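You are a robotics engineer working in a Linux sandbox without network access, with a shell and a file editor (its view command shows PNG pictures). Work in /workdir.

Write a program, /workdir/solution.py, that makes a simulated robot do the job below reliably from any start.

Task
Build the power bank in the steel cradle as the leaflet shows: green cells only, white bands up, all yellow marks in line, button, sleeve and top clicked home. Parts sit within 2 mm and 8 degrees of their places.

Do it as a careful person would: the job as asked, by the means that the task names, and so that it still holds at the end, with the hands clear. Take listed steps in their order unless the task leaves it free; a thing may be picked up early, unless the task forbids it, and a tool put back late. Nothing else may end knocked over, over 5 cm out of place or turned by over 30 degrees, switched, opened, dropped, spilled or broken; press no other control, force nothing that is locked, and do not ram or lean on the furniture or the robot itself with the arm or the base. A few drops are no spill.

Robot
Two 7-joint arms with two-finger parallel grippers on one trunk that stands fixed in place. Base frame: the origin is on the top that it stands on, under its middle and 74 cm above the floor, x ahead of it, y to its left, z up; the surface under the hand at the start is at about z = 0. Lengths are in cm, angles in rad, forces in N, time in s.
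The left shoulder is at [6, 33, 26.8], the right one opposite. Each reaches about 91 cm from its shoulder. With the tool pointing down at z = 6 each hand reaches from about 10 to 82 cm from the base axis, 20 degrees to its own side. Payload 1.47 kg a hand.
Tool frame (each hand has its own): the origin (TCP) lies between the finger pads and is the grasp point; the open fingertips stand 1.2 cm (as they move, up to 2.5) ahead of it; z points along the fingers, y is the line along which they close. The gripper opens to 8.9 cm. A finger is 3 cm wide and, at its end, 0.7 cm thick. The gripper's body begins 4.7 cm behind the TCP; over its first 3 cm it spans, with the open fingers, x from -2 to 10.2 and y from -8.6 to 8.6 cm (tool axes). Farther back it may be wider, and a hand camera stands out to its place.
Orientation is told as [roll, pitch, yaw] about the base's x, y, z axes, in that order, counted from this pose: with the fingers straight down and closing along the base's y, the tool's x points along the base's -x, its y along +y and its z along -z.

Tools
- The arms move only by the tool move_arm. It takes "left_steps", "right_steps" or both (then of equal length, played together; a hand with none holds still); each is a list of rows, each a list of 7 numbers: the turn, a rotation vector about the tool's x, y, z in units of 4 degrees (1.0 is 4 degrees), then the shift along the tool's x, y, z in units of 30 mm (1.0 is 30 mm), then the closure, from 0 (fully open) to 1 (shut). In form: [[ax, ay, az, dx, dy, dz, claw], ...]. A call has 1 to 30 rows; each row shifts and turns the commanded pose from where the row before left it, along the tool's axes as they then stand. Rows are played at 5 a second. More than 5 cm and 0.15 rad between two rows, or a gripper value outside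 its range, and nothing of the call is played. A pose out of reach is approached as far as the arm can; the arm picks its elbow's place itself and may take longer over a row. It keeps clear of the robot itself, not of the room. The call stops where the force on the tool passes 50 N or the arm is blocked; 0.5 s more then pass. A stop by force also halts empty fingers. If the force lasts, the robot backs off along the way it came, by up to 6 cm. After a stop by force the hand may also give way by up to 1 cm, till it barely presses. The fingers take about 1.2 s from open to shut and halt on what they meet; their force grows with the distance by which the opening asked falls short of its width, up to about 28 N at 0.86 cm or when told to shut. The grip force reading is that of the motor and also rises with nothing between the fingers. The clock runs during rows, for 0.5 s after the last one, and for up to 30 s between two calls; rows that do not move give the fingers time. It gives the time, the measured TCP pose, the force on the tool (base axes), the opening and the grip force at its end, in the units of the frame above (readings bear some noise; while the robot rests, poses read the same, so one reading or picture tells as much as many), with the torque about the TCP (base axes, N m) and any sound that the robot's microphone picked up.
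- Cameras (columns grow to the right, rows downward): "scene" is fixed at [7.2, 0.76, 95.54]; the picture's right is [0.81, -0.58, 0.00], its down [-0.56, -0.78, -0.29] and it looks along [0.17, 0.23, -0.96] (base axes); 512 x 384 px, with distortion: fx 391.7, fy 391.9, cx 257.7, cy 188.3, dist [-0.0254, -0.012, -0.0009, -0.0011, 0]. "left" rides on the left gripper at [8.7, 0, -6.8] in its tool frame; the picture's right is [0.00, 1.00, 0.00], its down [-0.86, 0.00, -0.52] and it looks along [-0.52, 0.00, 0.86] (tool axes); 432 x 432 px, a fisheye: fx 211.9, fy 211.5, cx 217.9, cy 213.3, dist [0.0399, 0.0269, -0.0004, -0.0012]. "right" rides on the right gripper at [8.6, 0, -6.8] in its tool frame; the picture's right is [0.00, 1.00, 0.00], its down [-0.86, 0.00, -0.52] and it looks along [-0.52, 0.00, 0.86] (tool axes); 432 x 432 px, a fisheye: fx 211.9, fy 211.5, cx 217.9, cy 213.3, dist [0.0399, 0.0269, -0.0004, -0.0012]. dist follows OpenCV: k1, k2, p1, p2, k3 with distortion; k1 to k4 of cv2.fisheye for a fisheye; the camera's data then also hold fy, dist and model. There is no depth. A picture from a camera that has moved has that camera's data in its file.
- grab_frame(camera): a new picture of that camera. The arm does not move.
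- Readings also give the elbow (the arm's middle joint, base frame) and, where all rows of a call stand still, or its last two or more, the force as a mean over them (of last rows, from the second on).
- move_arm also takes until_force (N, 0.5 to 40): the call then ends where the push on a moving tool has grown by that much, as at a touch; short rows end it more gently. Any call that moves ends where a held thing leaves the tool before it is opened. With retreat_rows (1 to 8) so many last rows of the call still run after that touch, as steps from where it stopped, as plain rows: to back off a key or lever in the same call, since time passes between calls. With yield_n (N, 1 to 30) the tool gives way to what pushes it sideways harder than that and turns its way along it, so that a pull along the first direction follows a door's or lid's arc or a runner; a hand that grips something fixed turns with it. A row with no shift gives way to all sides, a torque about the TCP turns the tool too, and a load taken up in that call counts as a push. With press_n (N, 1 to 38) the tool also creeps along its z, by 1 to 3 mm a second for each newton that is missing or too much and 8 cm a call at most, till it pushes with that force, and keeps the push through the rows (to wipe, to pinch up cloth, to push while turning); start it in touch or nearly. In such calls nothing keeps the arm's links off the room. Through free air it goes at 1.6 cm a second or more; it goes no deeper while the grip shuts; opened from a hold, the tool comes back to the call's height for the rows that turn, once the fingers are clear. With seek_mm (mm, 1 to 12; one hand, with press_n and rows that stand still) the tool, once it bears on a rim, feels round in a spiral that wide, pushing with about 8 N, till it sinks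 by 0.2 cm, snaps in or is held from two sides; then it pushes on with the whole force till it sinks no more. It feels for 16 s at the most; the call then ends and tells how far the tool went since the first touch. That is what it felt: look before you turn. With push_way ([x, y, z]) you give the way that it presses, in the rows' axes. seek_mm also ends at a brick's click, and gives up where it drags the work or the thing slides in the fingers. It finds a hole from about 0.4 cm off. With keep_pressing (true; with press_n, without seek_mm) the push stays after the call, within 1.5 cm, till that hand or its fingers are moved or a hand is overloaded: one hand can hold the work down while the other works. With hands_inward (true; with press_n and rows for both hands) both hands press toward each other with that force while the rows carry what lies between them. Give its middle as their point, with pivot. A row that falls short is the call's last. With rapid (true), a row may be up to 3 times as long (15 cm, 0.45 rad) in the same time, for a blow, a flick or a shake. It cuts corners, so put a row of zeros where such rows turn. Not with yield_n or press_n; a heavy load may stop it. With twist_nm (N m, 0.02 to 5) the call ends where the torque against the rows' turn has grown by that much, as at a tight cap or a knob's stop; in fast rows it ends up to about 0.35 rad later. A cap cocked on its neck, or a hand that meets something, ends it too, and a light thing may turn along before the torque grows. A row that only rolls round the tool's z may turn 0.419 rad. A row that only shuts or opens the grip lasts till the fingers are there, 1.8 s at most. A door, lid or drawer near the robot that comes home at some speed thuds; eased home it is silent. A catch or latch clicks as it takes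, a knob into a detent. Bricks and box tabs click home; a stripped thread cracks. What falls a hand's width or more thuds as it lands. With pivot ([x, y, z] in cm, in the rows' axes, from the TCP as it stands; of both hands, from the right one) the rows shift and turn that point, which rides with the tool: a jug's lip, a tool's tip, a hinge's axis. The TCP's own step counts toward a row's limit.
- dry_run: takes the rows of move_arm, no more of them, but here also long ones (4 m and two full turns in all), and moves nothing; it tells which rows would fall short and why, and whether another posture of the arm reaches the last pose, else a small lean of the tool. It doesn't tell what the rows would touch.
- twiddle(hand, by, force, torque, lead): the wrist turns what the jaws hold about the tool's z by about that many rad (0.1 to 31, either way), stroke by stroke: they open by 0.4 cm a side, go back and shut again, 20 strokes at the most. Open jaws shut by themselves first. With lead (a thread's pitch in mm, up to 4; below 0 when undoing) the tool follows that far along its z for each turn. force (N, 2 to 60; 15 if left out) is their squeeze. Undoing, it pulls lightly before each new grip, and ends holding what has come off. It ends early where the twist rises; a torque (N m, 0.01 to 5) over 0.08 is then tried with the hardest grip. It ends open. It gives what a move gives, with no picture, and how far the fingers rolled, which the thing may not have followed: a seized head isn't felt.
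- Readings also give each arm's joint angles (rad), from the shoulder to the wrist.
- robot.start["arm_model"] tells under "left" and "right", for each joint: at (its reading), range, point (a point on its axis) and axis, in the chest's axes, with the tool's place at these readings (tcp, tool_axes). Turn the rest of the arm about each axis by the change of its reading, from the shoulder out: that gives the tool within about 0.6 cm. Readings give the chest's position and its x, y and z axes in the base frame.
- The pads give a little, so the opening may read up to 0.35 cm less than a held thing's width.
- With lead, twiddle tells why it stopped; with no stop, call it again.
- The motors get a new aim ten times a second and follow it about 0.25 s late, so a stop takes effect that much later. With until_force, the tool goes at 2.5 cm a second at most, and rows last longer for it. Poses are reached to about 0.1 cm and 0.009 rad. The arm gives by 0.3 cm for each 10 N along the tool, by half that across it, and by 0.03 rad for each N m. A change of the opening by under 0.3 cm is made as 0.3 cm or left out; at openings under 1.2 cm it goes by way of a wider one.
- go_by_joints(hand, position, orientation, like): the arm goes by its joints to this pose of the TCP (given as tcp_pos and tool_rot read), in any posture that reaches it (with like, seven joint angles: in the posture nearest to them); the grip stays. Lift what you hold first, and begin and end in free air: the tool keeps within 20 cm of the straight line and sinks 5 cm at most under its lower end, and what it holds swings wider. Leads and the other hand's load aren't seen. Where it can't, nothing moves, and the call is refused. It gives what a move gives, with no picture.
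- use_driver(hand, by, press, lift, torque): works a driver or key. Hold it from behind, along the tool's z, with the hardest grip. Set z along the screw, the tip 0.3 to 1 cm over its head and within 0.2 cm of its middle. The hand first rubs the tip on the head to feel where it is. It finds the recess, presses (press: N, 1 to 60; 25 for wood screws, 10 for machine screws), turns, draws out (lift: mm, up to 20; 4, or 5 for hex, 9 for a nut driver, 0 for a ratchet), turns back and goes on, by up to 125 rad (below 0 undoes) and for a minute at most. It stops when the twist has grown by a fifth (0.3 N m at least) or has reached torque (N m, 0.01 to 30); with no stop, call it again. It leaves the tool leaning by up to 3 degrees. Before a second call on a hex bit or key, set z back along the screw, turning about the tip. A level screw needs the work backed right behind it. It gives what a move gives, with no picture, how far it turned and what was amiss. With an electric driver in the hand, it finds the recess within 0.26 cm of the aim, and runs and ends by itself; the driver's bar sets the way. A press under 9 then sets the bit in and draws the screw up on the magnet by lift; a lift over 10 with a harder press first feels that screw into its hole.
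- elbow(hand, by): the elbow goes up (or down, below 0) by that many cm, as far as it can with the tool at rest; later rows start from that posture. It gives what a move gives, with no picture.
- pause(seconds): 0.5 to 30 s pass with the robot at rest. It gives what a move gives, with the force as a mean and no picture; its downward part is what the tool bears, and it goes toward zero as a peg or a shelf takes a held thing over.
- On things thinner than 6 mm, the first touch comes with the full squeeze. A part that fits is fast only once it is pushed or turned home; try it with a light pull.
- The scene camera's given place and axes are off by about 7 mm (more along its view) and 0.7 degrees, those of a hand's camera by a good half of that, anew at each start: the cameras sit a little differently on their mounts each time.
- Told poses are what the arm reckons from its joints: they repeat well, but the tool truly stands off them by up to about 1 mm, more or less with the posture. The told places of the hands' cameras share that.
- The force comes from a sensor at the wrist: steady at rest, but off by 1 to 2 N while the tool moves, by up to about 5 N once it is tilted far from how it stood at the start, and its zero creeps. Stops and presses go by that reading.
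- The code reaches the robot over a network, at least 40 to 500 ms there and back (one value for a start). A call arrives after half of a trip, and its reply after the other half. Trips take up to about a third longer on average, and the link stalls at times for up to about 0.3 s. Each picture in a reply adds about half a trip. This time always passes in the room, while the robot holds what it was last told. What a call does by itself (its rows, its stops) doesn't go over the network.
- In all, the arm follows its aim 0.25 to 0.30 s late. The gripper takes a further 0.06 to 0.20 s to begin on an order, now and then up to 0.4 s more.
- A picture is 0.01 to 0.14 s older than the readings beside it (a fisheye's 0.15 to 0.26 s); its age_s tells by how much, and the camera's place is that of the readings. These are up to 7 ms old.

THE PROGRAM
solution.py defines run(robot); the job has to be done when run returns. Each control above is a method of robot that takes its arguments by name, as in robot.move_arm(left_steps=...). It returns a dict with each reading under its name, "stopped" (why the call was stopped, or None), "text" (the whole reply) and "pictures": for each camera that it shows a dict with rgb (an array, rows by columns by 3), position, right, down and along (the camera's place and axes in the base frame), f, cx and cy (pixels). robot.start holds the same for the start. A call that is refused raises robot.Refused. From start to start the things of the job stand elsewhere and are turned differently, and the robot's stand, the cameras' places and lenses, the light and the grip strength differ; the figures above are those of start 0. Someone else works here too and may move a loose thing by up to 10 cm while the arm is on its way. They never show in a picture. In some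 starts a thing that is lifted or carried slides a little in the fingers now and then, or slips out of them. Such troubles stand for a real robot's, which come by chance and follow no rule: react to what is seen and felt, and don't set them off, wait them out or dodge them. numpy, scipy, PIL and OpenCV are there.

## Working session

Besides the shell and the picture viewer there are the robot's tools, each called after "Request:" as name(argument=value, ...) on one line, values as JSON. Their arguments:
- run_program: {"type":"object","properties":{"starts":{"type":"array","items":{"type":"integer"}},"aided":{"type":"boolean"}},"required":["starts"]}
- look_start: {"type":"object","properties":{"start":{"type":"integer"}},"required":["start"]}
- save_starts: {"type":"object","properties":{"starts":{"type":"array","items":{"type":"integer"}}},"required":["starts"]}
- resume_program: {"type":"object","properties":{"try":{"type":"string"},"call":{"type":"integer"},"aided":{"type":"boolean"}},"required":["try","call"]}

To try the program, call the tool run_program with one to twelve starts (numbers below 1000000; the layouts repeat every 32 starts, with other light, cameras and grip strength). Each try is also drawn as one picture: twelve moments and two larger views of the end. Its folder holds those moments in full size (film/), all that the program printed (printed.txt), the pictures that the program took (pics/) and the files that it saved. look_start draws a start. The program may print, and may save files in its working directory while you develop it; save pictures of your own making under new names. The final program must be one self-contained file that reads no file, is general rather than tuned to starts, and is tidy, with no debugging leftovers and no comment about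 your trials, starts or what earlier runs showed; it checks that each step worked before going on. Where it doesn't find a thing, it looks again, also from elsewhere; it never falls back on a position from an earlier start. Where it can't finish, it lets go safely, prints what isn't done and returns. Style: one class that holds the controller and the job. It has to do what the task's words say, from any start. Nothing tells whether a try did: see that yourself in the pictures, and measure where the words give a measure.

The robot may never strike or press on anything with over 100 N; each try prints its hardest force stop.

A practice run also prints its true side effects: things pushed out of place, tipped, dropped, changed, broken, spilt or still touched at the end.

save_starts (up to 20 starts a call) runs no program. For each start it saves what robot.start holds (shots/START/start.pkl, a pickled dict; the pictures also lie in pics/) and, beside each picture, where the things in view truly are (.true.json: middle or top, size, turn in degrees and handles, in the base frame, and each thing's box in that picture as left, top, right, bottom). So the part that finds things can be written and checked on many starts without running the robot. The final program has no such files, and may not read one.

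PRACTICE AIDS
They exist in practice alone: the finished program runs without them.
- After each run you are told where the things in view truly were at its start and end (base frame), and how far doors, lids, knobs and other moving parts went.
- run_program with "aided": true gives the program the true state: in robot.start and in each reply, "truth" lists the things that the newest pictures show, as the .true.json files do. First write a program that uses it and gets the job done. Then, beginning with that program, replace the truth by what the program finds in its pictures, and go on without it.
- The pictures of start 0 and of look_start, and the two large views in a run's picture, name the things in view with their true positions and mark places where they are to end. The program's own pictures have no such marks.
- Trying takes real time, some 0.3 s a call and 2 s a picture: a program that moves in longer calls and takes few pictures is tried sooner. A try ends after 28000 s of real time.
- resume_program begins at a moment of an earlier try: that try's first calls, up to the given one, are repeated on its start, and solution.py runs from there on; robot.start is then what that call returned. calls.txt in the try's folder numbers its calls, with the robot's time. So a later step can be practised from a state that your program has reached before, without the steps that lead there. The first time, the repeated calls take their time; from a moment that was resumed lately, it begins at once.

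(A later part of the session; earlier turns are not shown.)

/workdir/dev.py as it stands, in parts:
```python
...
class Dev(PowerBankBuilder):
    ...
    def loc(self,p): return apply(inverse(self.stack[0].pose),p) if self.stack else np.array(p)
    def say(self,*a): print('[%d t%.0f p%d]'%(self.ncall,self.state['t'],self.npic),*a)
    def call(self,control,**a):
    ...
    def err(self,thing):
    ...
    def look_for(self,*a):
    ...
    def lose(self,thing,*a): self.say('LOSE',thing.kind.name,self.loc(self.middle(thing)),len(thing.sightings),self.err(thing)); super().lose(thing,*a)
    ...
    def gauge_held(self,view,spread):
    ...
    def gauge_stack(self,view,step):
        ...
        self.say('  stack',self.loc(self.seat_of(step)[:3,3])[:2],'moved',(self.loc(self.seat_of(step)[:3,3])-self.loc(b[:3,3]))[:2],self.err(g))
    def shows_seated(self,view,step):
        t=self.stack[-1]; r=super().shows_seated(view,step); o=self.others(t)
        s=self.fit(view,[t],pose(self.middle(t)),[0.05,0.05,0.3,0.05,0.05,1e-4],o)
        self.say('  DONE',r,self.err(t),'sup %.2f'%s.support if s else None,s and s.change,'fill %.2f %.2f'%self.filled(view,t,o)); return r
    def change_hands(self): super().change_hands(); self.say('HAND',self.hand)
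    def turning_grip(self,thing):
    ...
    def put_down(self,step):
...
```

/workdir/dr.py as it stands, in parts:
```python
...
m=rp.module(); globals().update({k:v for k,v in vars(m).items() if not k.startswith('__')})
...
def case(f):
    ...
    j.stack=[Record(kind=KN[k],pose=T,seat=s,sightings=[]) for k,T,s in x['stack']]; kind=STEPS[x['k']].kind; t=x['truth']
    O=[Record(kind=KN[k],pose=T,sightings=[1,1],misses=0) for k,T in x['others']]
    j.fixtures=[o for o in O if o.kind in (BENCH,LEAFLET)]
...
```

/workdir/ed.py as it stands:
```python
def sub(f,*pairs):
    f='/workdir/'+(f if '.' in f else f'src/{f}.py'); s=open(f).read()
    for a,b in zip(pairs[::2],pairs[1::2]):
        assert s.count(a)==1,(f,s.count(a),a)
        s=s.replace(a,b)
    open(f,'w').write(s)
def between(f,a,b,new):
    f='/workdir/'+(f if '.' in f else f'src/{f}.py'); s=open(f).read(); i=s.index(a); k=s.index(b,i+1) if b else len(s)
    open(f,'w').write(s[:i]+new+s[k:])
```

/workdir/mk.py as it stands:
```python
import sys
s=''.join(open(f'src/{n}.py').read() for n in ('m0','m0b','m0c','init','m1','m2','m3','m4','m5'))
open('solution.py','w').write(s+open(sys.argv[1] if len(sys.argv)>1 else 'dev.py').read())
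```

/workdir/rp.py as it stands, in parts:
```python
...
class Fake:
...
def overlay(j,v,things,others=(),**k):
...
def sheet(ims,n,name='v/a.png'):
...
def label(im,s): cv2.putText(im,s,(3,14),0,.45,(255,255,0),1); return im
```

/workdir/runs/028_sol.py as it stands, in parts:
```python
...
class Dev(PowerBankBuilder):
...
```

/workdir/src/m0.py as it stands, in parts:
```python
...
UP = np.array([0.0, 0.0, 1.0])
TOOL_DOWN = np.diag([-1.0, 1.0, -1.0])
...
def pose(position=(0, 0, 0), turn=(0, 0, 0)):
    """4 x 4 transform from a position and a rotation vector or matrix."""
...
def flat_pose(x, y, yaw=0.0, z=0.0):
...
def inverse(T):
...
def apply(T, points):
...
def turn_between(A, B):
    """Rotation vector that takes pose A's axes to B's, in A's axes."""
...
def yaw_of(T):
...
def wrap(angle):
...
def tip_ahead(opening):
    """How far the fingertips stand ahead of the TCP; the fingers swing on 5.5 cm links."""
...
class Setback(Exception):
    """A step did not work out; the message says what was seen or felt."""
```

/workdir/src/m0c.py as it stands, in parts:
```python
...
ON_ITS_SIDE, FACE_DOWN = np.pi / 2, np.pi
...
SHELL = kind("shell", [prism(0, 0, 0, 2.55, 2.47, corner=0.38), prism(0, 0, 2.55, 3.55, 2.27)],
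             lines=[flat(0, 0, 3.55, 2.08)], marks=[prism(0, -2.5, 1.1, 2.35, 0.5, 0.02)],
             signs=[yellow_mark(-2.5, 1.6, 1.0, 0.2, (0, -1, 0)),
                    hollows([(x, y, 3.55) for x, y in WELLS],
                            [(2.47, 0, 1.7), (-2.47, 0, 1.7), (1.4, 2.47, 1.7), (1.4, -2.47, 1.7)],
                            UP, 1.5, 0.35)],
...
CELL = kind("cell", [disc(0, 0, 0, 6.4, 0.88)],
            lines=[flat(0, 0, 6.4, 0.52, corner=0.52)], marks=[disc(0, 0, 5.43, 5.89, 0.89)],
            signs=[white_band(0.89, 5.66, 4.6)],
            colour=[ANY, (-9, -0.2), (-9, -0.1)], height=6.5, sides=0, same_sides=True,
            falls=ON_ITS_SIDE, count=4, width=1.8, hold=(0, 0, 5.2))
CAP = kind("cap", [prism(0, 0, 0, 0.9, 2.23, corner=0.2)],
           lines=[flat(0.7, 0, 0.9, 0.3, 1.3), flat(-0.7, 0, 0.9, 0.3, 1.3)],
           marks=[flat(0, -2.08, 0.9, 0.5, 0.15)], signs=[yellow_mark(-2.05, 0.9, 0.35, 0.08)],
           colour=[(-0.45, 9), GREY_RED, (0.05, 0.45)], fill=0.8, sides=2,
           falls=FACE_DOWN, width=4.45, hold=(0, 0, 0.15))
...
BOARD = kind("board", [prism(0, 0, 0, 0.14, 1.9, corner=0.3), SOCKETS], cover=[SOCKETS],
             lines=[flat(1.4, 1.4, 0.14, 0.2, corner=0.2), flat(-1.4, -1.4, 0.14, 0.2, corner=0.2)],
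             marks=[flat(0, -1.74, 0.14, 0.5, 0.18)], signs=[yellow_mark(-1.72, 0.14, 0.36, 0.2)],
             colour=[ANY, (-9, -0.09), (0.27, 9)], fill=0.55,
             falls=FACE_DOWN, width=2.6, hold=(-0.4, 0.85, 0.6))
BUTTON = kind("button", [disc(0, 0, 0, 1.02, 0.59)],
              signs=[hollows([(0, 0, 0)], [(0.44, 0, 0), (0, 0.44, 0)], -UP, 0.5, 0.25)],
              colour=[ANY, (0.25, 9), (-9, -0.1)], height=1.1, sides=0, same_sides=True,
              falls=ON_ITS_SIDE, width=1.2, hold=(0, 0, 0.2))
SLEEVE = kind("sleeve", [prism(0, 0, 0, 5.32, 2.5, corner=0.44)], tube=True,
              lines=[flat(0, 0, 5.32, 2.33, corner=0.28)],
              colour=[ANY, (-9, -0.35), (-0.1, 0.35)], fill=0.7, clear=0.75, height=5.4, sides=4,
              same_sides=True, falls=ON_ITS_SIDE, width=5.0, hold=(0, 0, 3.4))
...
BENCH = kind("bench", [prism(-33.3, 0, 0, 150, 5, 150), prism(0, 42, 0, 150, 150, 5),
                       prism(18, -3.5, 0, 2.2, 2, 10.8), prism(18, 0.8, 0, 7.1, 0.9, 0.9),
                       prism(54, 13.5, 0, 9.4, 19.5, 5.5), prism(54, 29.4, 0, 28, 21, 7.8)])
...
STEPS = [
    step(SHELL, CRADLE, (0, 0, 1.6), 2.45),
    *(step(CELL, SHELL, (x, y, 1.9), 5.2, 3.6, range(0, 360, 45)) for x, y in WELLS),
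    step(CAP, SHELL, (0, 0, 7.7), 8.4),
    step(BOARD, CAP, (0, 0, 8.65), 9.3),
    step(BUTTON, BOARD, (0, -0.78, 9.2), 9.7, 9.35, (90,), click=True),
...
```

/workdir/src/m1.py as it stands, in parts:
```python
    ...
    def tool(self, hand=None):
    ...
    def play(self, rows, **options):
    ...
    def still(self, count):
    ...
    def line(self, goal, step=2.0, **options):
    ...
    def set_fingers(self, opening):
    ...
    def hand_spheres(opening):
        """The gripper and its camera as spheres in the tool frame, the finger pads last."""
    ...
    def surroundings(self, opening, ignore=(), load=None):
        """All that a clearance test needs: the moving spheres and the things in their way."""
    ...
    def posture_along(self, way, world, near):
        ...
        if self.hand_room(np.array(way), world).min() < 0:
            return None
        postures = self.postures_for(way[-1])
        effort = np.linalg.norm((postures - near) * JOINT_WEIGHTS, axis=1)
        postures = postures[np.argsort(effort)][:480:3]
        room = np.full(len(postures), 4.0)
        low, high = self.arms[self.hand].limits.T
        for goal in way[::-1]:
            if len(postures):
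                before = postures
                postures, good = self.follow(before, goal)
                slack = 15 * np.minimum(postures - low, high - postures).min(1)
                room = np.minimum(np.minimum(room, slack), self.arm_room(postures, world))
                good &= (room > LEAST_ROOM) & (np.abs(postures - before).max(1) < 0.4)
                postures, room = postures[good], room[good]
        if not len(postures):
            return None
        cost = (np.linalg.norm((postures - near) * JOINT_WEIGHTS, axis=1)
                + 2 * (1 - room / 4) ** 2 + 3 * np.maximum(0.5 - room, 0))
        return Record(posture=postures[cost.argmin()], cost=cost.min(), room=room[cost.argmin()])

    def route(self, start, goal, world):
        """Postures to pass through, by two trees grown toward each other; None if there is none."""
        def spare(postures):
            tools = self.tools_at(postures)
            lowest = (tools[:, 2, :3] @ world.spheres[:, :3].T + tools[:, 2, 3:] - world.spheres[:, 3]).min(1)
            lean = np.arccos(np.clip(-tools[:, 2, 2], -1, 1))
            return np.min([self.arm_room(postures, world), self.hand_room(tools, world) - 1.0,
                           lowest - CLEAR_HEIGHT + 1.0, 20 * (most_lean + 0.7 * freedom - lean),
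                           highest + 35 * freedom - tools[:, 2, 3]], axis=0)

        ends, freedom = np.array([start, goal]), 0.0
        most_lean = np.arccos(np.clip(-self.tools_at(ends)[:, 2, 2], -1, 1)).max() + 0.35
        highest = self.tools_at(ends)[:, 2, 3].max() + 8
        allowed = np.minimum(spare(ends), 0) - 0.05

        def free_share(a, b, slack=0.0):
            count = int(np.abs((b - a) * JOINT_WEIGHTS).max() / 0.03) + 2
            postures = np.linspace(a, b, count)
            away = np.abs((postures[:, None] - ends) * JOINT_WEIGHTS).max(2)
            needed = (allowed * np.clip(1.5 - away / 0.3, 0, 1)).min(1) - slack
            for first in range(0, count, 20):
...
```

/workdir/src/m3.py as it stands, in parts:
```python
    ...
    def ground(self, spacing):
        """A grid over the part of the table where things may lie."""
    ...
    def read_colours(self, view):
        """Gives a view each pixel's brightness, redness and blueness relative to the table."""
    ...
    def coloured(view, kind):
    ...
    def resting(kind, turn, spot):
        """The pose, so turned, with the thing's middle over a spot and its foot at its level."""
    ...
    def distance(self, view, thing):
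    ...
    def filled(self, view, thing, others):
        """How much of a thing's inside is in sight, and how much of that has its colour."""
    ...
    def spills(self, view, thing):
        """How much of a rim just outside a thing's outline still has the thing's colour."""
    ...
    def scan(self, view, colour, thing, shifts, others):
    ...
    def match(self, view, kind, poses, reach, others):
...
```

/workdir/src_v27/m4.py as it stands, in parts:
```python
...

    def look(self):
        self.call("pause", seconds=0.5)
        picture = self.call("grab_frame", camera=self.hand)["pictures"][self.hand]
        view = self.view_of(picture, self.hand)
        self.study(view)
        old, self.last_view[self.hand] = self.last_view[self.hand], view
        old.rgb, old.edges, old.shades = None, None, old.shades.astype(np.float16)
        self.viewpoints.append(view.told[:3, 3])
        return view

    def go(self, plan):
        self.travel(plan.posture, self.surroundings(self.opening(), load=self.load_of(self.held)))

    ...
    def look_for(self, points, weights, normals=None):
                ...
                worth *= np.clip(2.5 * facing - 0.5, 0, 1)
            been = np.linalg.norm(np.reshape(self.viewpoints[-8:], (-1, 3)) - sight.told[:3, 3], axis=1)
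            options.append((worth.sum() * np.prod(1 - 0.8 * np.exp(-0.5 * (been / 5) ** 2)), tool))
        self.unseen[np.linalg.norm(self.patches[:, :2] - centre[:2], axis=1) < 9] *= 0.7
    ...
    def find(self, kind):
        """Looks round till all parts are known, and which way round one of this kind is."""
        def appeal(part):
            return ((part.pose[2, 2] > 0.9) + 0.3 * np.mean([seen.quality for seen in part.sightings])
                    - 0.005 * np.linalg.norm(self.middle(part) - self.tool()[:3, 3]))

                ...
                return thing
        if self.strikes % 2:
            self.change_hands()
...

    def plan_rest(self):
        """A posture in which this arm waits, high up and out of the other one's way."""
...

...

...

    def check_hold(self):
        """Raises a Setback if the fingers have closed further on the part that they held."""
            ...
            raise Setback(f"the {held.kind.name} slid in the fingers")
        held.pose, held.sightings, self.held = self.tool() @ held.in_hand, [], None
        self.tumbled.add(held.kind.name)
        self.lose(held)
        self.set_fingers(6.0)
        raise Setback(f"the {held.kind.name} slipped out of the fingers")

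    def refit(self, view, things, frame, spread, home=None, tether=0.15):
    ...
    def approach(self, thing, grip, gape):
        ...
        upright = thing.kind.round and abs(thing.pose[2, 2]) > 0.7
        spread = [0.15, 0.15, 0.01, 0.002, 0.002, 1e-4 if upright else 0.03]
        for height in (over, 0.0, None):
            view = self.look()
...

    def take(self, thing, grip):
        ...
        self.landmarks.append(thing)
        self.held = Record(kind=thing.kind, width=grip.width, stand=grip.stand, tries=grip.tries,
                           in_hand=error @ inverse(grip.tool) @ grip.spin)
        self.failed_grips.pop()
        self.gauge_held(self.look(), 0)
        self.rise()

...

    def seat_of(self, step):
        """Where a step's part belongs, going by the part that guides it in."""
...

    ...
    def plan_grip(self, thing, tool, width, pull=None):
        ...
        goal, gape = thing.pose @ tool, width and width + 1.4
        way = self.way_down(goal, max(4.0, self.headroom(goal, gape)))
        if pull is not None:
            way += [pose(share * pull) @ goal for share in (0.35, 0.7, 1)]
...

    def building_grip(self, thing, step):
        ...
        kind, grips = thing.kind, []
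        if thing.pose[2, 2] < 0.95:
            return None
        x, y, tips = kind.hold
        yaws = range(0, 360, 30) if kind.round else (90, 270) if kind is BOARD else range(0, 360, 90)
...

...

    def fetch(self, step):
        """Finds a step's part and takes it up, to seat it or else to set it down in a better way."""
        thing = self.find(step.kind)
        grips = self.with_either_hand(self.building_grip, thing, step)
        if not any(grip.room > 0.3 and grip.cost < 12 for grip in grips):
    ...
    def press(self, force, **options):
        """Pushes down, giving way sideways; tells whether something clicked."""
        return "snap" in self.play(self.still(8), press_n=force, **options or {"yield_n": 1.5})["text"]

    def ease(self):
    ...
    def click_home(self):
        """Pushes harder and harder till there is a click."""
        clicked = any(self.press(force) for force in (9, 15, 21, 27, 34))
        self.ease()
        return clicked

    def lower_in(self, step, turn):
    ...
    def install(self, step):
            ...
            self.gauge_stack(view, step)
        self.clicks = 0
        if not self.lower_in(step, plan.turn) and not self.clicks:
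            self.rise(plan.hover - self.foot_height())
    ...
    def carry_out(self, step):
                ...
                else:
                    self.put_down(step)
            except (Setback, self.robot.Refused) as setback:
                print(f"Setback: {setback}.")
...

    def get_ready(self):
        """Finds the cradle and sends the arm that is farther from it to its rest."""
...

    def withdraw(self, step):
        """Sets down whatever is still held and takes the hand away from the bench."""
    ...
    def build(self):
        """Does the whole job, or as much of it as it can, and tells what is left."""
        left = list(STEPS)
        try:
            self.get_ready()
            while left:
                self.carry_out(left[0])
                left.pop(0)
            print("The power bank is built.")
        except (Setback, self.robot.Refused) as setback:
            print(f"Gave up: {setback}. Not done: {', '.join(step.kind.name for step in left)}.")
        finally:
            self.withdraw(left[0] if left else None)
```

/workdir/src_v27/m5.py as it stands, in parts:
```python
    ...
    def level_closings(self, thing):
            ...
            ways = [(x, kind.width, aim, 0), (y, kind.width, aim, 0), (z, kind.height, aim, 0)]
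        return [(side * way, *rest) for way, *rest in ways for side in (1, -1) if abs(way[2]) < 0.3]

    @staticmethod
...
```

```bash
cd /workdir; cat > src/m3b.py <<'E'

    # ------------------------------------------------------------------ finding a part that lies askew

    def colour_spots(self, views, kind):
        """Points above the table, best first, at which the views agree on the colour of a kind."""
        grid = self.ground(0.6) + np.arange(0.3, 13, 0.6)[:, None, None, None] * UP
        shown, votes = np.zeros((2, *grid.shape[:3]))
        for view in views:
            colour, eye = self.coloured(view, kind), self.camera(view)[:3, 3]
            for level, points in enumerate(grid):
                seen = np.linalg.norm(points - eye, axis=2) < 45
                seen[seen] = self.in_sight(view, points[seen], self.others(), 0.1)
                vote = self.sample(colour, self.project(view, points[seen]))
                shown[level][seen] += 1
                behind = eye + (points[seen][vote > 0] - eye) * eye[2] / (eye[2] - points[0, 0, 2])
                plain = self.in_sight(view, behind, [*self.fixtures, self.stack[0]], 0.2)
                vote[vote > 0] *= np.where(plain, 1, 0.6)
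                votes[level][seen] += vote
        size = np.cbrt(np.ptp(kind.hull, axis=0).prod())
        blobs = gaussian_filter((votes / np.maximum(shown, 2)) ** 3, size / 2, mode="constant")
        peaks = (blobs > 0.04) & (blobs == maximum_filter(blobs, 7))
        return list(grid[peaks][np.argsort(-blobs[peaks])])

    def could_lie(self, thing, seat):
        """Whether a thing is above the table, and either clear of all others or upright on its way
        into the build."""
        away = self.middle(thing) - apply(seat, thing.kind.middle)
        entering = np.linalg.norm(away[:2]) < 3.5 and away[2] > -0.25 and abs(thing.pose[2, 2]) > 0.7
        return apply(thing.pose, thing.kind.hull)[:, 2].min() > -0.5 and not any(
            self.overlap(thing, other) for other in self.loose + self.stack
            if not entering or other.kind is thing.kind)

    def match_askew(self, views, kind, spot, seat):
        """The thing near a spot, turned any way, that fits several views best; None if none does."""
        others = [t for t in self.others() if t.kind is BENCH or np.linalg.norm(self.middle(t) - spot) < 20]
        colours, middle = [self.coloured(view, kind) for view in views], pose(kind.middle)
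        turns = [pose(turn=self.random.normal(0, (0.22, 0.22, 0)))
                 @ flat_pose(0, 0, self.random.normal(yaw_of(seat), yaws)) @ pose(turn=(fall, 0, 0))
                 for yaws, fall in [(0.1, 0), (3, 0), (3, ON_ITS_SIDE), (3, FACE_DOWN)] * 80]
        poses = [pose(spot, T[:3, :3]) @ inverse(middle) for T in (seat, *turns)]
        for reach, count, turn, keep in ((1.5, 11, 0.15, 25), (0.6, 7, 0.1, 12), (0.3, 5, 0.05, 6),
                                         (0.15, 5, 0, 3)):
            shifts = np.array(list(itertools.product(np.linspace(-reach, reach, count), repeat=3)))
            things = [Record(kind=kind, pose=T, misses=0, perched=True) for T in poses]
            for thing in things:
                scores = [self.scan(view, colour, thing, shifts, others) for view, colour in zip(views, colours)]
                scores = sum(np.full(len(shifts), 0.5) if s is None else s for s in scores) / len(views)
                thing.quality = scores.max() + 0.08 * (thing.pose[2, 2] > 0.8)
                thing.pose = pose(shifts[scores.argmax()]) @ thing.pose
            things.sort(key=lambda thing: -thing.quality)
            things = list(itertools.islice((t for t in things if self.could_lie(t, seat)), keep))
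            poses = [thing.pose @ middle @ pose(turn=self.random.normal(0, turn, 3) * (i > 0)) @ inverse(middle)
                     for thing in things for i in range(7)]
        for thing in things:
            for view in views * 3:
                self.refit(view, [thing], pose(self.middle(thing)), [0.15] * 3 + [0.05] * 3)
            seen = [(view, self.match(view, kind, [thing.pose], 0.05, others)) for view in views]
            thing.sightings = [found.sightings[0] for _, found in seen if found]
            thing.quality = np.mean([found.support * min(1, 0.45 + found.fill) if found else 0.4
                                     for _, found in seen])
            thing.quality += 0.08 * (thing.pose[2, 2] > 0.8) - max(
                0.0, np.mean([self.spills(view, thing) for view in views]) - 0.25)
        return max((t for t in things if len(t.sightings) > 1), key=lambda t: t.quality, default=None)
E
sed -i "s/'m3','m4'/'m3','m3b','m4'/" mk.py
cat > tmp_e2.py <<'E'
from ed import *
between('m4','    def look(self)','    def go(self','''    def look(self):
        self.call("pause", seconds=0.5)
        picture = self.call("grab_frame", camera=self.hand)["pictures"][self.hand]
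        view = self.last_view[self.hand] = self.view_of(picture, self.hand)
        self.study(view)
        self.views = self.views[-19:] + [view]
        for old in self.views[-4:-3]:
            old.rgb, old.edges, old.shades = None, None, old.shades.astype(np.float16)
        return view

''')
sub('m4','''            been = np.linalg.norm(np.reshape(self.viewpoints[-8:], (-1, 3)) - sight.told[:3, 3], axis=1)
''','''            been = np.array([np.linalg.norm((view.told - sight.told)[:3, 3]) for view in self.views[-8:]])
''',
'''        """Looks round till all parts are known, and which way round one of this kind is."""
        def appeal(part):
            return ((part.pose[2, 2] > 0.9) + 0.3 * np.mean([seen.quality for seen in part.sightings])
''','''        """Looks round till all parts are known, and which way round one of this kind is; gives that
        one, or None."""
        def appeal(part):
            return (2 * part.perched + (part.pose[2, 2] > 0.9)
                    + 0.3 * np.mean([seen.quality for seen in part.sightings])
''')
between('m4','''        if self.strikes % 2:''','    def plan_rest','''        return None

    def seek(self, step, place):
        """Looks from three sides for a missing part that may lie askew or on something near a place."""
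        kind, seat = step.kind, self.seat_of(step)
        points = place + list(itertools.product((-3, 0, 3), (-3, 0, 3), (0, 1.5)))
        views = [self.views[-1] for _ in range(3)
                 if kind in self.lacking() and self.look_for(points, np.ones(len(points)))]
        if len(views) < 2 or kind not in self.lacking():
            return
        self.loose = [t for t in self.loose if t.kind is not kind or len(t.sightings) > 1]
        seats = [apply(self.seat_of(s), kind.middle) for s in self.steps_left() if s.kind is kind]
        spots = [[spot for spot in group if np.linalg.norm((spot - place)[:2]) < 9]
                 for group in (seats, self.colour_spots(views, kind))]
        found = filter(None, (self.match_askew(views, kind, spot, seat) for spot in spots[0] + spots[1][:2]))
        thing = max(found, key=lambda thing: thing.quality, default=None)
        if thing and thing.quality > 0.7:
            self.loose.append(thing)
            self.orient(thing)

    def locate(self, step):
        """A loose part for a step, wherever it has got to; one that is in the way comes first."""
        build = self.stack[0].pose[:3, 3] + self.stack_top() * UP
        if self.shaken:
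            self.seek(step, build)
        thing = self.find(step.kind)
        if not thing:
            for place in [build, *self.colour_spots(self.views, step.kind)[:2]]:
                self.seek(step, place)
            thing = self.find(step.kind)
        if thing:
            return thing
        if self.strikes % 2:
            self.change_hands()
        self.tumbled.add(step.kind.name)
        self.unseen[:] = 1.0
        self.strikes += 1
        raise Setback(f"no {step.kind.name} is to be seen")

''')
sub('m4','''        self.tumbled.add(held.kind.name)
        self.lose(held)
        self.set_fingers(6.0)
''','''        self.tumbled.add(held.kind.name)
        self.shaken, self.sleeve_up = self.shaken or self.by_the_build(held), UP
        self.lose(held)
        self.set_fingers(6.0)
''',
'''    def check_hold(self):''','''    def by_the_build(self, thing):
        return np.linalg.norm((self.middle(thing) - self.stack[0].pose[:3, 3])[:2]) < 8

    def lift_for(self, thing):
        """How far a part has to be drawn straight up to come free of the build."""
        lowest = apply(thing.pose, thing.kind.hull)[:, 2].min()
        return self.by_the_build(thing) * (lowest > 0.5) * max(0.0, self.stack_top() + 1.5 - lowest)

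    def check_hold(self):''',
'''        spread = [0.15, 0.15, 0.01, 0.002, 0.002, 1e-4 if upright else 0.03]
''','''        rocking = [0.08, 0.02, 0.02] if thing.perched else [0.01, 0.002, 0.002]
        spread = [0.15, 0.15, *rocking, 1e-4 if upright else 0.03]
''',
'''        self.held = Record(kind=thing.kind, width=grip.width, stand=grip.stand, tries=grip.tries,
                           in_hand=error @ inverse(grip.tool) @ grip.spin)
        self.failed_grips.pop()
        self.gauge_held(self.look(), 0)
''','''        self.held = Record(kind=thing.kind, in_hand=error @ inverse(grip.tool) @ grip.spin,
                           width=grip.width, stand=grip.stand, tries=0 if thing.perched else grip.tries)
        self.failed_grips.pop()
        self.gauge_held(self.look(), 0)
        if self.lift_for(thing):
            self.line(pose(self.lift_for(thing) * UP) @ self.tool(), 0.3)
''',
'''    def seat_of(self, step):''','''    def steps_left(self):
        return [step for step in STEPS if all(step.seat is not thing.seat for thing in self.stack)]

    def seat_of(self, step):''',
'''        way = self.way_down(goal, max(4.0, self.headroom(goal, gape)))
''','''        way = self.way_down(goal, max(4.0, self.headroom(goal, gape), self.lift_for(thing)))
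        pads = self.hand_spheres(width)[1]
        if (apply(goal, pads[:, :3])[:, 2] - pads[:, 3]).min() < -0.2:
            return None
''',
'''        if thing.pose[2, 2] < 0.95:
            return None
''','''        if thing.pose[2, 2] < 0.8:
            return None
''',
'''    def fetch(self, step):
        """Finds a step's part and takes it up, to seat it or else to set it down in a better way."""
        thing = self.find(step.kind)
''','''    def add_to_build(self, step, turn):
        seat = self.seat_of(step) @ flat_pose(0, 0, turn)
        self.stack.append(Record(kind=step.kind, pose=seat, seat=step.seat, step=step, sightings=[]))
        self.unchecked = True

    def fallen_in(self, thing):
        """Counts a part to the build if it has fallen into a seat that centres it; tells whether."""
        kind = thing.kind
        for step in (step for step in self.steps_left() if step.kind is kind and self.strikes < 2):
            off = inverse(self.seat_of(step)) @ thing.pose
            turn = min(step.turns, key=lambda turn: abs(wrap(turn - yaw_of(off))))
            if ((kind is CELL or step.fingertips or kind.name in self.clicked)
                    and off[2, 2] > 0.99 and thing.pose[2, 3] < step.let_go + 0.3
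                    and np.linalg.norm(apply(off, kind.middle)[:2]) < 0.3
                    and (kind.round or abs(wrap(turn - yaw_of(off))) < 0.1)):
                self.loose = [t for t in self.loose if t is not thing]
                self.add_to_build(step, turn)
                self.shaken = False
                return True
        return False

    def check_build(self):
        """Strikes from the build what a falling part has knocked off it; tells whether all is there."""
        self.shaken, count = False, len(self.stack)
        while self.stack[-1].kind in (CAP, BOARD, BUTTON) and not self.sees_seated():
            self.tumbled.add(self.stack[-1].kind.name)
            self.lose(self.stack.pop())
        if len(self.stack) < count:
            raise Setback("parts have been knocked off the build")

    def fetch(self, step):
        """Finds a step's part and takes it up, to seat it or else to set it down in a better way."""
        thing = self.locate(step)
        if self.fallen_in(thing):
            return
        if self.shaken and not thing.perched:
            return self.check_build()
''')
between('m4','''        self.clicks = 0
''','    def get_ready','''        if not self.lower_in(step, plan.turn) and step.kind.name not in self.clicked:
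            self.shaken = True
            self.rise(plan.hover - self.foot_height())
            raise Setback(f"the {step.kind.name} did not go in")
        if step.click and not step.fingertips and not self.click_home():
            self.rise(plan.hover - self.foot_height())
            raise Setback(f"the {step.kind.name} did not click")
        self.set_fingers(self.held.width + 0.8)
        self.held, self.shaken = None, False
        self.add_to_build(step, plan.turn)
        self.rise(4.0)

    def push_home(self, step):
        """Pushes the topmost part home with both fingertips on its rim."""
        self.set_fingers(step.fingertips)
        height = step.kind.height + tip_ahead(step.fingertips)
        rims = [self.stack[-1].pose @ flat_pose(0, 0, k * np.pi / 2, height) @ pose(turn=TOOL_DOWN)
                for k in range(4)]
        rim = min(rims, key=lambda rim: np.linalg.norm(turn_between(rim, self.tool())))
        if np.abs((rim - self.tool())[:2] / (0.1, 0.1, 0.1, 1.0)).max() > 1:
            world = self.surroundings(step.fingertips, ignore=self.stack)
            plans = [(self.plan_way(self.way_down(rim, 4.0), world), rim) for rim in rims]
            plan, rim = min(plans, key=lambda entry: entry[0].cost if entry[0] else np.inf)
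            if not plan:
                self.change_hands()
                raise Setback(f"this hand cannot push the {step.kind.name} home")
            self.go(plan)
        self.line(pose(1.5 * UP) @ rim)
        self.feel_down(pose(-0.5 * UP) @ rim, 0.15)
        self.click_home()
        self.rise(4.0)

    def shows_seated(self, view):
        """Whether a view shows the topmost part in its place."""
        thing = self.stack[-1]
        self.gauge_stack(view, thing.step)
        spread = [0.1, 0.1, 0.02, 0.002, 0.002, 1e-4 if thing.kind.round else 0.03]
        seen = self.refit(view, [thing], pose(self.middle(thing)), spread)
        return seen and self.filled(view, thing, self.others(thing))[1] > 0.4

    def sees_seated(self):
        """Whether the topmost part is seen in its place, from one of two new sides."""
        top = apply(self.stack[-1].pose, [(0, 0, self.stack[-1].kind.height + 0.1)])
        return any(self.look_for(top, np.ones(1)) and self.shows_seated(self.views[-1]) for _ in range(2))

    def finish(self, step):
        """Pushes the topmost part home if need be, and checks that it is in place."""
        name = step.kind.name
        if step.fingertips and name not in self.clicked:
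            self.push_home(step)
        self.set_fingers(7.0)
        seen = self.shows_seated(self.look()) or self.sees_seated()
        self.unchecked = False
        if name in self.clicked if step.fingertips else seen:
            return
        if step.kind is SLEEVE and name in self.tumbled:  # upside down it looks the same, but has no catch
            self.sleeve_up = -UP
        self.strikes, self.shaken = self.strikes + bool(step.fingertips), True
        self.tumbled.add(name)
        self.lose(self.stack.pop())
        raise Setback(f"the {name} is not home")

    def carry_out(self):
        """Adds a part to the build, going about it anew after each setback."""
        done, self.failed_grips, self.strikes = len(self.stack), [], 0
        for arm in self.arms.values():
            arm.shunned = []
        for _ in range(50):
            step = self.step = self.stack[-1].step if self.unchecked else self.steps_left()[0]
            try:
                self.check_hold()
                self.rise()
                if self.unchecked:
                    self.finish(step)
                elif not self.held:
                    self.fetch(step)
                elif self.held.tries:
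                    self.held.tries -= 1
                    self.install(step)
                else:
                    self.put_down(step)
            except (Setback, self.robot.Refused) as setback:
                print(f"Setback: {setback}.")
            if len(self.stack) > done and not self.unchecked:
                return
            if self.strikes > 3:
                break
        raise Setback(f"the {self.step.kind.name} could not be put in")

''')
sub('m4','''        """Pushes down, giving way sideways; tells whether something clicked."""
        return "snap" in self.play(self.still(8), press_n=force, **options or {"yield_n": 1.5})["text"]
''','''        """Pushes down, giving way sideways."""
        self.play(self.still(8), press_n=force, **options or {"yield_n": 1.5})
''','''        """Pushes harder and harder till there is a click."""
        clicked = any(self.press(force) for force in (9, 15, 21, 27, 34))
        self.ease()
        return clicked
''','''        """Pushes harder and harder till the part has clicked; tells whether it has."""
        for force in (9, 15, 21, 27, 34):
            if self.step.kind.name not in self.clicked:
                self.press(force)
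        self.ease()
        return self.step.kind.name in self.clicked
''','    def withdraw(self, step):','    def withdraw(self):','''                self.put_down(step)
        with mishaps''','''                self.put_down(self.step)
        with mishaps''')
between('m4','        left = list(STEPS)',None,'''        try:
            self.get_ready()
            while self.steps_left():
                self.carry_out()
            print("The power bank is built.")
        except (Setback, self.robot.Refused) as setback:
            left = [self.step] * self.unchecked + self.steps_left()
            print(f"Gave up: {setback}. Not done: {', '.join(step.kind.name for step in left)}.")
        finally:
            self.withdraw()
''')
sub('m5','''        held.pose, held.sightings, self.held = self.tool() @ held.in_hand, [], None
''','''        held.pose, held.sightings, self.held = self.tool() @ held.in_hand, [], None
        self.sleeve_up = held.pose[:3, 2] if held.kind is SLEEVE else UP
''','''        return [(side * way, *rest) for way, *rest in ways for side in (1, -1) if abs(way[2]) < 0.3]
''','''        slope = 0.5 if aim[2] > 4 else 0.3
        return [(side * way, *rest) for way, *rest in ways for side in (1, -1) if abs(way[2]) < slope]
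''')
sub('dev.py','def shows_seated(self,view,step):','def shows_seated(self,view):','super().shows_seated(view,step)','super().shows_seated(view)',
'    def change_hands','''    def match_askew(self,views,kind,spot,seat):
        t0=time.process_time(); r=super().match_askew(views,kind,spot,seat)
        self.say('  askew',self.loc(spot),r and ('q %.2f'%r.quality,self.loc(self.middle(r)),self.err(r)),'cpu %.0f'%(time.process_time()-t0)); return r
    def add_to_build(self,step,turn): super().add_to_build(step,turn); self.say('  ADD',step.kind.name,step.seat[:2,3])
    def change_hands''')
sub('dr.py','sightings=[1,1],misses=0','sightings=[1,1],misses=0,perched=False',
"    O=[Record","    for s in j.stack[1:]: s.step=min(STEPS,key=lambda q:np.abs(q.seat-s.seat).sum()); s.seat=s.step.seat\n    O=[Record")
E
python3 tmp_e2.py && python3 mk.py && cat > tmp_seek.py <<'E'
from dr import *
import sys,time
ODD='3011_17 3027_17 3055_17 3062_16 3047_81 3044_79 3050_53 3034_146 3036_63 3033_62 3033_83 3034_258 3008_90 3037_115 3035_103'.split()
ims=[]; A=sys.argv[1:]
F=[f for f in sorted(glob.glob('cases/*')) if any(o in f for o in (A[1:] or ODD))][int(A[0])::2]
for f in F:
    j,views,step,t=case(f); c=np.array(t['centre']); kind=step.kind; j.truth=[t]
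    vs=[v for v in views if j.in_sight(v,c[None]+UP*.5,[])[0]]; vs=sorted(vs,key=lambda v:np.linalg.norm(j.camera(v)[:3,3]-c))[:3]
    print(f[6:-4],kind.name,j.loc(c),t['tilt'],len(vs)); it=iter(vs)
    def lf(*a):
        v=next(it,None); j.views.append(v); return v is not None
    j.look_for=lf; j.say=lambda *a:print('   ',*a); n=len(j.loose)
    j.loose=[x for x in j.loose if x.kind is not kind or kind is CELL]; j.lacking=lambda:[kind]; t0=time.process_time()
    j.seek(step,c+(1,1,0)); r=[x for x in j.loose if x.perched]
    if r:
        r=r[0]; print('  =>',j.err(r),'margin %.1f'%r.margin,'in',j.fallen_in(r),'%.0fs'%(time.process_time()-t0))
        ims+=[rp.label(rp.overlay(j,v,[r],[o for o in j.others(r) if o.kind is not kind],size=200),f[10:-4]) for v in (vs+vs)[:3]]
    else: print('  => NONE')
rp.sheet(ims,9,'v/a%s.png'%A[0])
E
python3 tmp_seek.py 0 > o0.txt 2>&1 & python3 tmp_seek.py 1 > o1.txt 2>&1; wait; cat o0.txt o1.txt | sed 's/array//g'
```

```text
028_3011_17 shell [0.01 0.04 3.4 ] 0 3
      askew [0.  0.  3.4] ('q 0.95', ([ 0.04, -0.05,  3.42]), 'shell err [ 0.02 -0.09  0.02] 2.2 tilt 4/0') cpu 18
      askew [ 0.1 -0.2  5.1] ('q 0.95', ([ 0.04, -0.05,  3.42]), 'shell err [ 0.02 -0.09  0.02] 2.2 tilt 4/0') cpu 18
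  => shell err [ 0.02 -0.09  0.02] 2.2 tilt 4/0 margin 1.0 in False 41s
029_3008_90 cap [ 4.93 12.4   1.2 ] 159 3
      askew [ 5.5 12.4  2.1] ('q 0.82', ([ 5.16, 12.59,  1.32]), 'cap err [0.23 0.19 0.12] -90.9 tilt 20/159') cpu 15
      askew [ 2.5 10.6 10.5] ('q 0.43', ([ 3.27, 11.3 , 10.16]), 'cap err [-1.66 -1.09  8.96] 1.6 tilt 8/159') cpu 11
  => cap err [0.23 0.19 0.12] -90.9 tilt 20/159 margin 0.1 in False 31s
029_3033_83 cell [-1.63 -4.31  4.91] 0 3
      askew [-0.94 -1.02  5.15] None cpu 7
      askew [-1.7 -4.4  4.5] ('q 1.15', ([-1.65, -4.29,  4.95]), 'cell err [-0.02  0.02  0.04] 0.0 tilt 1/0') cpu 15
  => cell err [-0.02  0.02  0.04] 0.0 tilt 1/0 margin 1.4 in False 27s
029_3034_258 sleeve [-1.14 -0.09  9.5 ] 29 3
      askew [-0.05 -0.03  6.9 ] ('q 1.03', ([-1.08, -0.02,  9.5 ]), 'sleeve err [ 0.06  0.07 -0.01] 0.6 tilt 28/29') cpu 15
      askew [-1.1 -2.  10.5] ('q 1.03', ([-1.08, -0.02,  9.5 ]), 'sleeve err [ 0.06  0.07 -0.01] 0.6 tilt 28/29') cpu 15
  => sleeve err [ 0.06  0.07 -0.01] 0.6 tilt 28/29 margin 1.1 in False 35s
029_3036_63 board [-0.6   0.2   9.99] 12 3
      askew [-0.02  0.06  9.4 ] ('q 1.02', ([-0.52,  0.11,  9.89]), 'board err [ 0.08 -0.09 -0.1 ] 0.3 tilt 11/12') cpu 14
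      askew [ 0.1 -0.2 10.5] ('q 1.02', ([-0.52,  0.11,  9.89]), 'board err [ 0.08 -0.09 -0.1 ] 0.3 tilt 11/12') cpu 14
  => board err [ 0.08 -0.09 -0.1 ] 0.3 tilt 11/12 margin 4.1 in False 33s
029_3044_79 top [ 0.07 -0.07  9.79] 0 3
      askew [ 0.05 -0.08  9.65] ('q 1.01', ([-0.04, -0.03,  9.67]), 'top err [-0.1   0.04 -0.13] 0.2 tilt 2/0') cpu 18
      askew [-1.1 -0.8 11.1] ('q 1.01', ([-0.04, -0.03,  9.67]), 'top err [-0.1   0.04 -0.13] 0.2 tilt 2/0') cpu 19
      askew [-3.5 -1.4  3.9] ('q 0.26', ([-2.96, -0.61,  4.49]), 'top err [-3.02 -0.54 -5.31] 91.6 tilt 90/0') cpu 10
      ADD top [0. 0.]
  => top err [-0.1   0.04 -0.13] 0.2 tilt 2/0 margin 4.2 in True 53s
029_3050_53 board [0.12 0.06 9.49] 0 3
      askew [0.04 0.01 9.4 ] ('q 1.07', ([0.05, 0.01, 9.41]), 'board err [-0.06 -0.05 -0.08] -0.4 tilt 0/0') cpu 12
      askew [ 0.7 -0.2  9.9] ('q 1.07', ([0.05, 0.01, 9.41]), 'board err [-0.06 -0.05 -0.08] -0.4 tilt 0/0') cpu 13
  => board err [-0.06 -0.05 -0.08] -0.4 tilt 0/0 margin 3.9 in False 29s
029_3062_16 shell [-0.42 -0.    3.8 ] 10 3
      askew [ 0.  -0.   3.4] ('q 1.04', ([-0.45,  0.  ,  3.73]), 'shell err [-0.03  0.   -0.07] 1.1 tilt 12/10') cpu 15
      askew [-0.5 -0.2  4.5] ('q 1.04', ([-0.45,  0.  ,  3.73]), 'shell err [-0.03  0.   -0.07] 1.1 tilt 12/10') cpu 15
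  => shell err [-0.03  0.   -0.07] 1.1 tilt 12/10 margin 0.7 in False 33s
028_3027_17 shell [-0.19 -0.04  3.4 ] 0 3
      askew [0.  0.  3.4] ('q 1.03', ([-0.08,  0.  ,  3.27]), 'shell err [ 0.11  0.04 -0.13] -0.1 tilt 2/0') cpu 18
      askew [-0.5  0.4  4.5] ('q 1.03', ([-0.08,  0.  ,  3.27]), 'shell err [ 0.11  0.04 -0.13] -0.1 tilt 2/0') cpu 20
  => shell err [ 0.11  0.04 -0.13] -0.1 tilt 2/0 margin 2.0 in False 42s
029_3033_62 cell [-0.92  1.03  5.21] 0 3
      askew [-0.95  0.99  5.15] ('q 1.05', ([-1.03,  1.06,  5.25]), 'cell err [-0.11  0.03  0.04] 0.0 tilt 2/0') cpu 13
      askew [-0.97 -1.11  5.15] ('q 1.05', ([-1.08,  1.06,  5.23]), 'cell err [-0.16  0.04  0.03] 0.0 tilt 3/0') cpu 11
      askew [-0.5  1.   8.1] ('q 0.81', ([-1.13,  1.03,  5.67]), 'cell err [-0.21  0.01  0.46] 0.0 tilt 3/0') cpu 13
      ADD cell [-1.05  1.05]
  => cell err [-0.11  0.03  0.04] 0.0 tilt 2/0 margin 2.0 in True 42s
029_3034_146 board [-0.14 -0.02  9.5 ] 0 3
      askew [-0.04  0.03  9.4 ] ('q 1.00', ([-0.08,  0.07,  9.46]), 'board err [ 0.06  0.09 -0.04] -0.0 tilt 1/0') cpu 13
      askew [ 0.7 -0.2  9.9] ('q 1.00', ([-0.08,  0.07,  9.46]), 'board err [ 0.06  0.09 -0.04] -0.0 tilt 1/0') cpu 11
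  => board err [ 0.06  0.09 -0.04] -0.0 tilt 1/0 margin 3.3 in False 29s
029_3035_103 top [8.53 1.05 0.6 ] 180 3
      askew [ 0.02 -0.08  9.65] ('q 0.29', ([ 0.34, -0.31,  9.53]), 'top err [-8.19 -1.36  8.93] -177.3 tilt 11/180') cpu 17
      askew [10.3 -0.2  1.5] ('q 0.90', ([8.69, 1.18, 0.29]), 'top err [ 0.17  0.12 -0.31] 1.0 tilt 176/180') cpu 17
      askew [ 7.3 -0.2  0.9] ('q 0.90', ([8.7 , 1.17, 0.3 ]), 'top err [ 0.18  0.12 -0.3 ] 1.0 tilt 176/180') cpu 17
  => top err [ 0.18  0.12 -0.3 ] 1.0 tilt 176/180 margin 3.2 in False 56s
029_3037_115 cap [  9.97 -24.58   2.2 ] 90 3
      askew [ 10.3 -24.8   4.5] ('q 0.82', ([ 10.14, -24.64,   2.3 ]), 'cap err [ 0.18 -0.06  0.1 ] -84.2 tilt 90/90') cpu 11
      askew [ 12.7  -21.81  11.1 ] ('q 0.36', ([ 12.85, -19.54,  10.69]), 'cap err [2.88 5.04 8.49] 163.9 tilt 21/90') cpu 10
  => cap err [ 0.18 -0.06  0.1 ] 74.6 tilt 90/90 margin 0.2 in False 27s
029_3047_81 top [ 0.17 -0.08  9.81] 0 2
      askew [0.01 0.   9.65] ('q 1.07', ([ 0.11, -0.04,  9.77]), 'top err [-0.06  0.04 -0.04] 0.1 tilt 1/0') cpu 12
      askew [ 1.3  -0.81 10.5 ] ('q 1.07', ([ 0.11, -0.04,  9.77]), 'top err [-0.06  0.04 -0.04] 0.1 tilt 1/0') cpu 13
      askew [-4.1  1.   3.3] None cpu 7
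      ADD top [0. 0.]
  => top err [-0.06  0.04 -0.04] 0.1 tilt 1/0 margin 3.2 in True 34s
029_3055_17 shell [0.04 0.02 3.4 ] 0 3
      askew [ 0.  -0.   3.4] ('q 0.90', ([-0.09,  0.01,  3.26]), 'shell err [-0.13 -0.02 -0.14] -0.0 tilt 2/0') cpu 18
      askew [ 0.1 -0.2  4.5] ('q 0.90', ([-0.09,  0.01,  3.26]), 'shell err [-0.13 -0.02 -0.14] -0.0 tilt 2/0') cpu 19
  => shell err [-0.13 -0.02 -0.14] -0.0 tilt 2/0 margin 0.6 in False 41s
```

```bash
cd /workdir; cat > tmp_sh3.py <<'E'
from dr import *
mark=SHELL.signs[1]
def contrast(j,view,T):
    thing=Record(kind=SHELL,pose=T)
    spots,beside=apply(T,mark.spots),apply(T,mark.beside); tw=j.camera(view)[:3,3]-spots; f=(tw*(mark.normals@T[:3,:3].T)).sum(1)
    sh=j.in_sight(view,np.vstack([spots,beside]),[thing]).reshape(2,-1).all(0)&(f>.2*np.linalg.norm(tw,axis=1))
    if sh.any():
        s=[j.sample(view.shades,j.project(view,p[sh])) for p in(spots,beside)]; return np.median((s[1]-s[0])[:,0])
for f in sorted(glob.glob('runs/02[3689]*/log.pkl')):
    start,log=pickle.load(open(f,'rb')); j=m.Dev(rp.Fake(start,[],0)); j.say=lambda *a:None; R=[]; L=[]; n=0
    for c,a,r in log:
        if r is None: continue
        j.state.update(r)
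        if c=='grab_frame':
            t=[t for t in r['truth'] if 'shell' in t['name']]; n+=1
            if n>(75 if '023' in f else 9): break
            if not t or t[0]['foot_top_z'][0]>.1: continue
            t=t[0]; c=np.array(t['centre']); v=j.view_of(r['pictures'][a['camera']],a['camera']); j.read_colours(v)
            if j.distance(v,Record(kind=SHELL,pose=pose(c)))>45: continue
            if t['tilt']<5:
                x=j.match(v,SHELL,[flat_pose(*c[:2],np.radians(t['yaw']))],1.5,[])
                if x and x.quality>.65: R.append(contrast(j,v,x.pose))
            elif t['tilt']>80:
                x=j.match(v,SHELL,[j.resting(SHELL,flat_pose(0,0,y)@SHELL.rests[1][0],c*(1,1,0)) for y in np.arange(48)*np.pi/24],1.5,[])
                if x and x.quality>.65:
                    a,b=contrast(j,v,x.pose),contrast(j,v,x.pose@SHELL.twins[4])
                    if a or b: L.append('%s%.2f'%('o' if a else 'c',a or b))
    print(f[5:-8],np.sort([r for r in R if r is not None]),*L)
E
python3 tmp_sh3.py
```

```text
023_start1 [0.99 1.04 1.16 1.19 1.42] c0.82 c0.89 c0.00 c0.35 o1.51 c0.56 c0.09 o1.63 o1.89 o1.59 c0.56 o1.71 o1.80 o1.39 c0.50 c1.50 c0.82 c0.57 c0.94 c0.99 o1.54 c0.67 o1.69 c0.08 o1.47 c0.08 c0.58 o1.64 c1.72 o1.62
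023_start4 [0.54 0.82 1.01 1.09 1.11 1.15 1.3  1.32 1.37] o1.06 o1.13 c1.36 o2.63
023_start9 [0.88 1.01 1.15]
026_start2021 [1.07 1.09 1.11 1.13 1.25 1.38 1.46]
026_start2024 [0.69 0.74 1.2  1.26]
026_start2028 [0.81 0.82 0.95 0.97 1.06 1.09 1.1  1.16]
026_start2029 [1.13 1.16 1.16 1.18 1.28 1.38]
026_start2033 [0.84 0.85 0.89 0.91 0.98 1.01 1.06 1.26]
026_start2037 [0.43 0.88 1.22 1.26 1.32]
026_start2039 [0.92 1.01 1.08 1.14 1.16 1.36 1.43]
026_start2040 [0.43 0.98 1.01 1.09 1.09 1.21]
026_start2047 [0.85 0.92 0.94 1.14 1.18]
028_start3009 [0.92 1.07 1.07 1.18 1.26 1.29 1.51]
028_start3011 [1.04 1.06 1.16 1.17 1.19 1.24]
028_start3012 [0.92 1.06 1.07 1.07 1.18 1.23 1.43]
028_start3015 [0.97 1.04 1.06 1.09 1.17 1.34]
028_start3017 [0.99 1.   1.02 1.15 1.24 1.29 1.32]
028_start3018 [0.78 0.8  1.03 1.14 1.3  1.42]
028_start3019 [0.97 1.04 1.07 1.07 1.11 1.22 1.29]
028_start3022 [0.81 1.11 1.22 1.37]
028_start3023 [0.66 1.05 1.08 1.09 1.1  1.13 1.14 1.28 1.3 ]
028_start3024 [1.03 1.07 1.07 1.28 1.38 1.5 ]
028_start3027 [0.79 0.83 0.97 1.39 1.52]
028_start3030 [0.93 0.96 0.98 0.98 1.07 1.08 1.27]
029_start3008 [0.89 1.11 1.11 1.12 1.17 1.21 1.25 1.37]
029_start3033 [0.56 0.85 0.88 0.94 0.99 1.01 1.06 1.32 1.51]
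029_start3034 [0.65 0.93 0.94 1.02 1.17 1.21 1.4 ]
029_start3035 [1.14 1.28 1.35]
029_start3036 [0.9  0.94 1.05 1.05 1.07 1.17 1.22]
029_start3037 [0.57 1.06 1.07 1.18 1.22 1.26 1.35 1.35 1.36]
029_start3041 [0.8  0.8  0.88 0.9  0.94 0.96 1.1  1.16 1.32]
029_start3044 [0.79 0.97 1.1  1.13 1.17 1.19]
029_start3047 [1.   1.11 1.14 1.15 1.35]
029_start3050 [1.08 1.08 1.1  1.14 1.25 1.26 1.37]
029_start3055 [0.89 0.91 1.01 1.21 1.25 1.29]
029_start3062 [0.64 1.03 1.07 1.14 1.25]
```

```bash
cd /workdir; sed -i 's/return np.median((s\[1\]-s\[0\])\[:,0\])/W.append(s[1][:,0].min()); return np.median(s[0][:,0])/; s/R=\[\]; L=\[\]; n=0/R=[]; L=[]; n=0; W=[]/; s/is not None\]),\*L)/is not None])[[0,-2,-1]],"walls",np.sort(W)[:2],*L)/' tmp_sh3.py; python3 tmp_sh3.py
```

```text
023_start1 [-2.86 -2.61 -2.6 ] walls [-1.72 -1.65] c-1.41 c-1.41 c-1.00 c-1.60 o-2.53 c-1.40 c-1.11 o-2.63 o-2.66 o-2.62 c-1.41 o-2.63 o-2.63 o-2.41 c-1.39 c-2.62 c-1.50 c-1.49 c-1.51 c-1.64 o-2.43 c-1.43 o-2.66 c-1.13 o-2.48 c-0.98 c-1.46 o-2.63 c-2.64 o-2.50
023_start4 [-2.78 -2.25 -1.48] walls [-1.57 -1.54] o-2.33 o-2.52 c-2.57 o-2.55
023_start9 [-2.52 -2.44 -2.24] walls [-1.56 -1.56]
026_start2021 [-2.6  -2.35 -2.35] walls [-1.52 -1.48]
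026_start2024 [-2.51 -2.41 -2.33] walls [-1.66 -1.65]
026_start2028 [-2.52 -2.24 -2.2 ] walls [-1.59 -1.53]
026_start2029 [-2.73 -2.43 -2.21] walls [-1.59 -1.56]
026_start2033 [-2.63 -2.4  -2.32] walls [-1.74 -1.71]
026_start2037 [-2.74 -2.19 -1.95] walls [-1.62 -1.56]
026_start2039 [-2.73 -2.51 -2.47] walls [-1.62 -1.6 ]
026_start2040 [-2.67 -2.06 -1.47] walls [-1.71 -1.46]
026_start2047 [-2.48 -2.39 -2.18] walls [-1.65 -1.55]
028_start3009 [-2.82 -2.62 -2.55] walls [-1.64 -1.62]
028_start3011 [-2.7  -2.62 -2.14] walls [-1.57 -1.52]
028_start3012 [-2.71 -2.48 -2.02] walls [-1.64 -1.57]
028_start3015 [-2.59 -2.39 -2.35] walls [-1.49 -1.43]
028_start3017 [-2.61 -2.45 -2.41] walls [-1.57 -1.55]
028_start3018 [-2.61 -2.44 -2.4 ] walls [-1.82 -1.79]
028_start3019 [-2.66 -2.51 -2.45] walls [-1.74 -1.6 ]
028_start3022 [-2.63 -2.38 -2.27] walls [-1.67 -1.41]
028_start3023 [-2.75 -2.38 -1.36] walls [-1.57 -1.54]
028_start3024 [-2.8  -2.64 -2.64] walls [-1.74 -1.73]
028_start3027 [-2.55 -2.42 -2.32] walls [-1.63 -1.58]
028_start3030 [-2.57 -2.3  -2.16] walls [-1.62 -1.37]
029_start3008 [-2.64 -2.39 -2.33] walls [-1.5 -1.4]
029_start3033 [-2.5  -2.27 -2.03] walls [-1.63 -1.53]
029_start3034 [-2.73 -2.36 -2.07] walls [-1.53 -1.49]
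029_start3035 [-2.56 -2.56 -2.38] walls [-1.47 -1.42]
029_start3036 [-2.59 -2.47 -2.38] walls [-1.69 -1.62]
029_start3037 [-2.71 -2.43 -2.04] walls [-1.66 -1.61]
029_start3041 [-2.66 -2.4  -2.28] walls [-1.64 -1.63]
029_start3044 [-2.68 -2.5  -1.83] walls [-1.63 -1.59]
029_start3047 [-2.63 -2.31 -2.18] walls [-1.48 -1.35]
029_start3050 [-2.59 -2.45 -2.4 ] walls [-1.54 -1.47]
029_start3055 [-2.61 -2.54 -2.44] walls [-1.76 -1.65]
029_start3062 [-2.48 -2.15 -2.02] walls [-1.45 -1.39]
```

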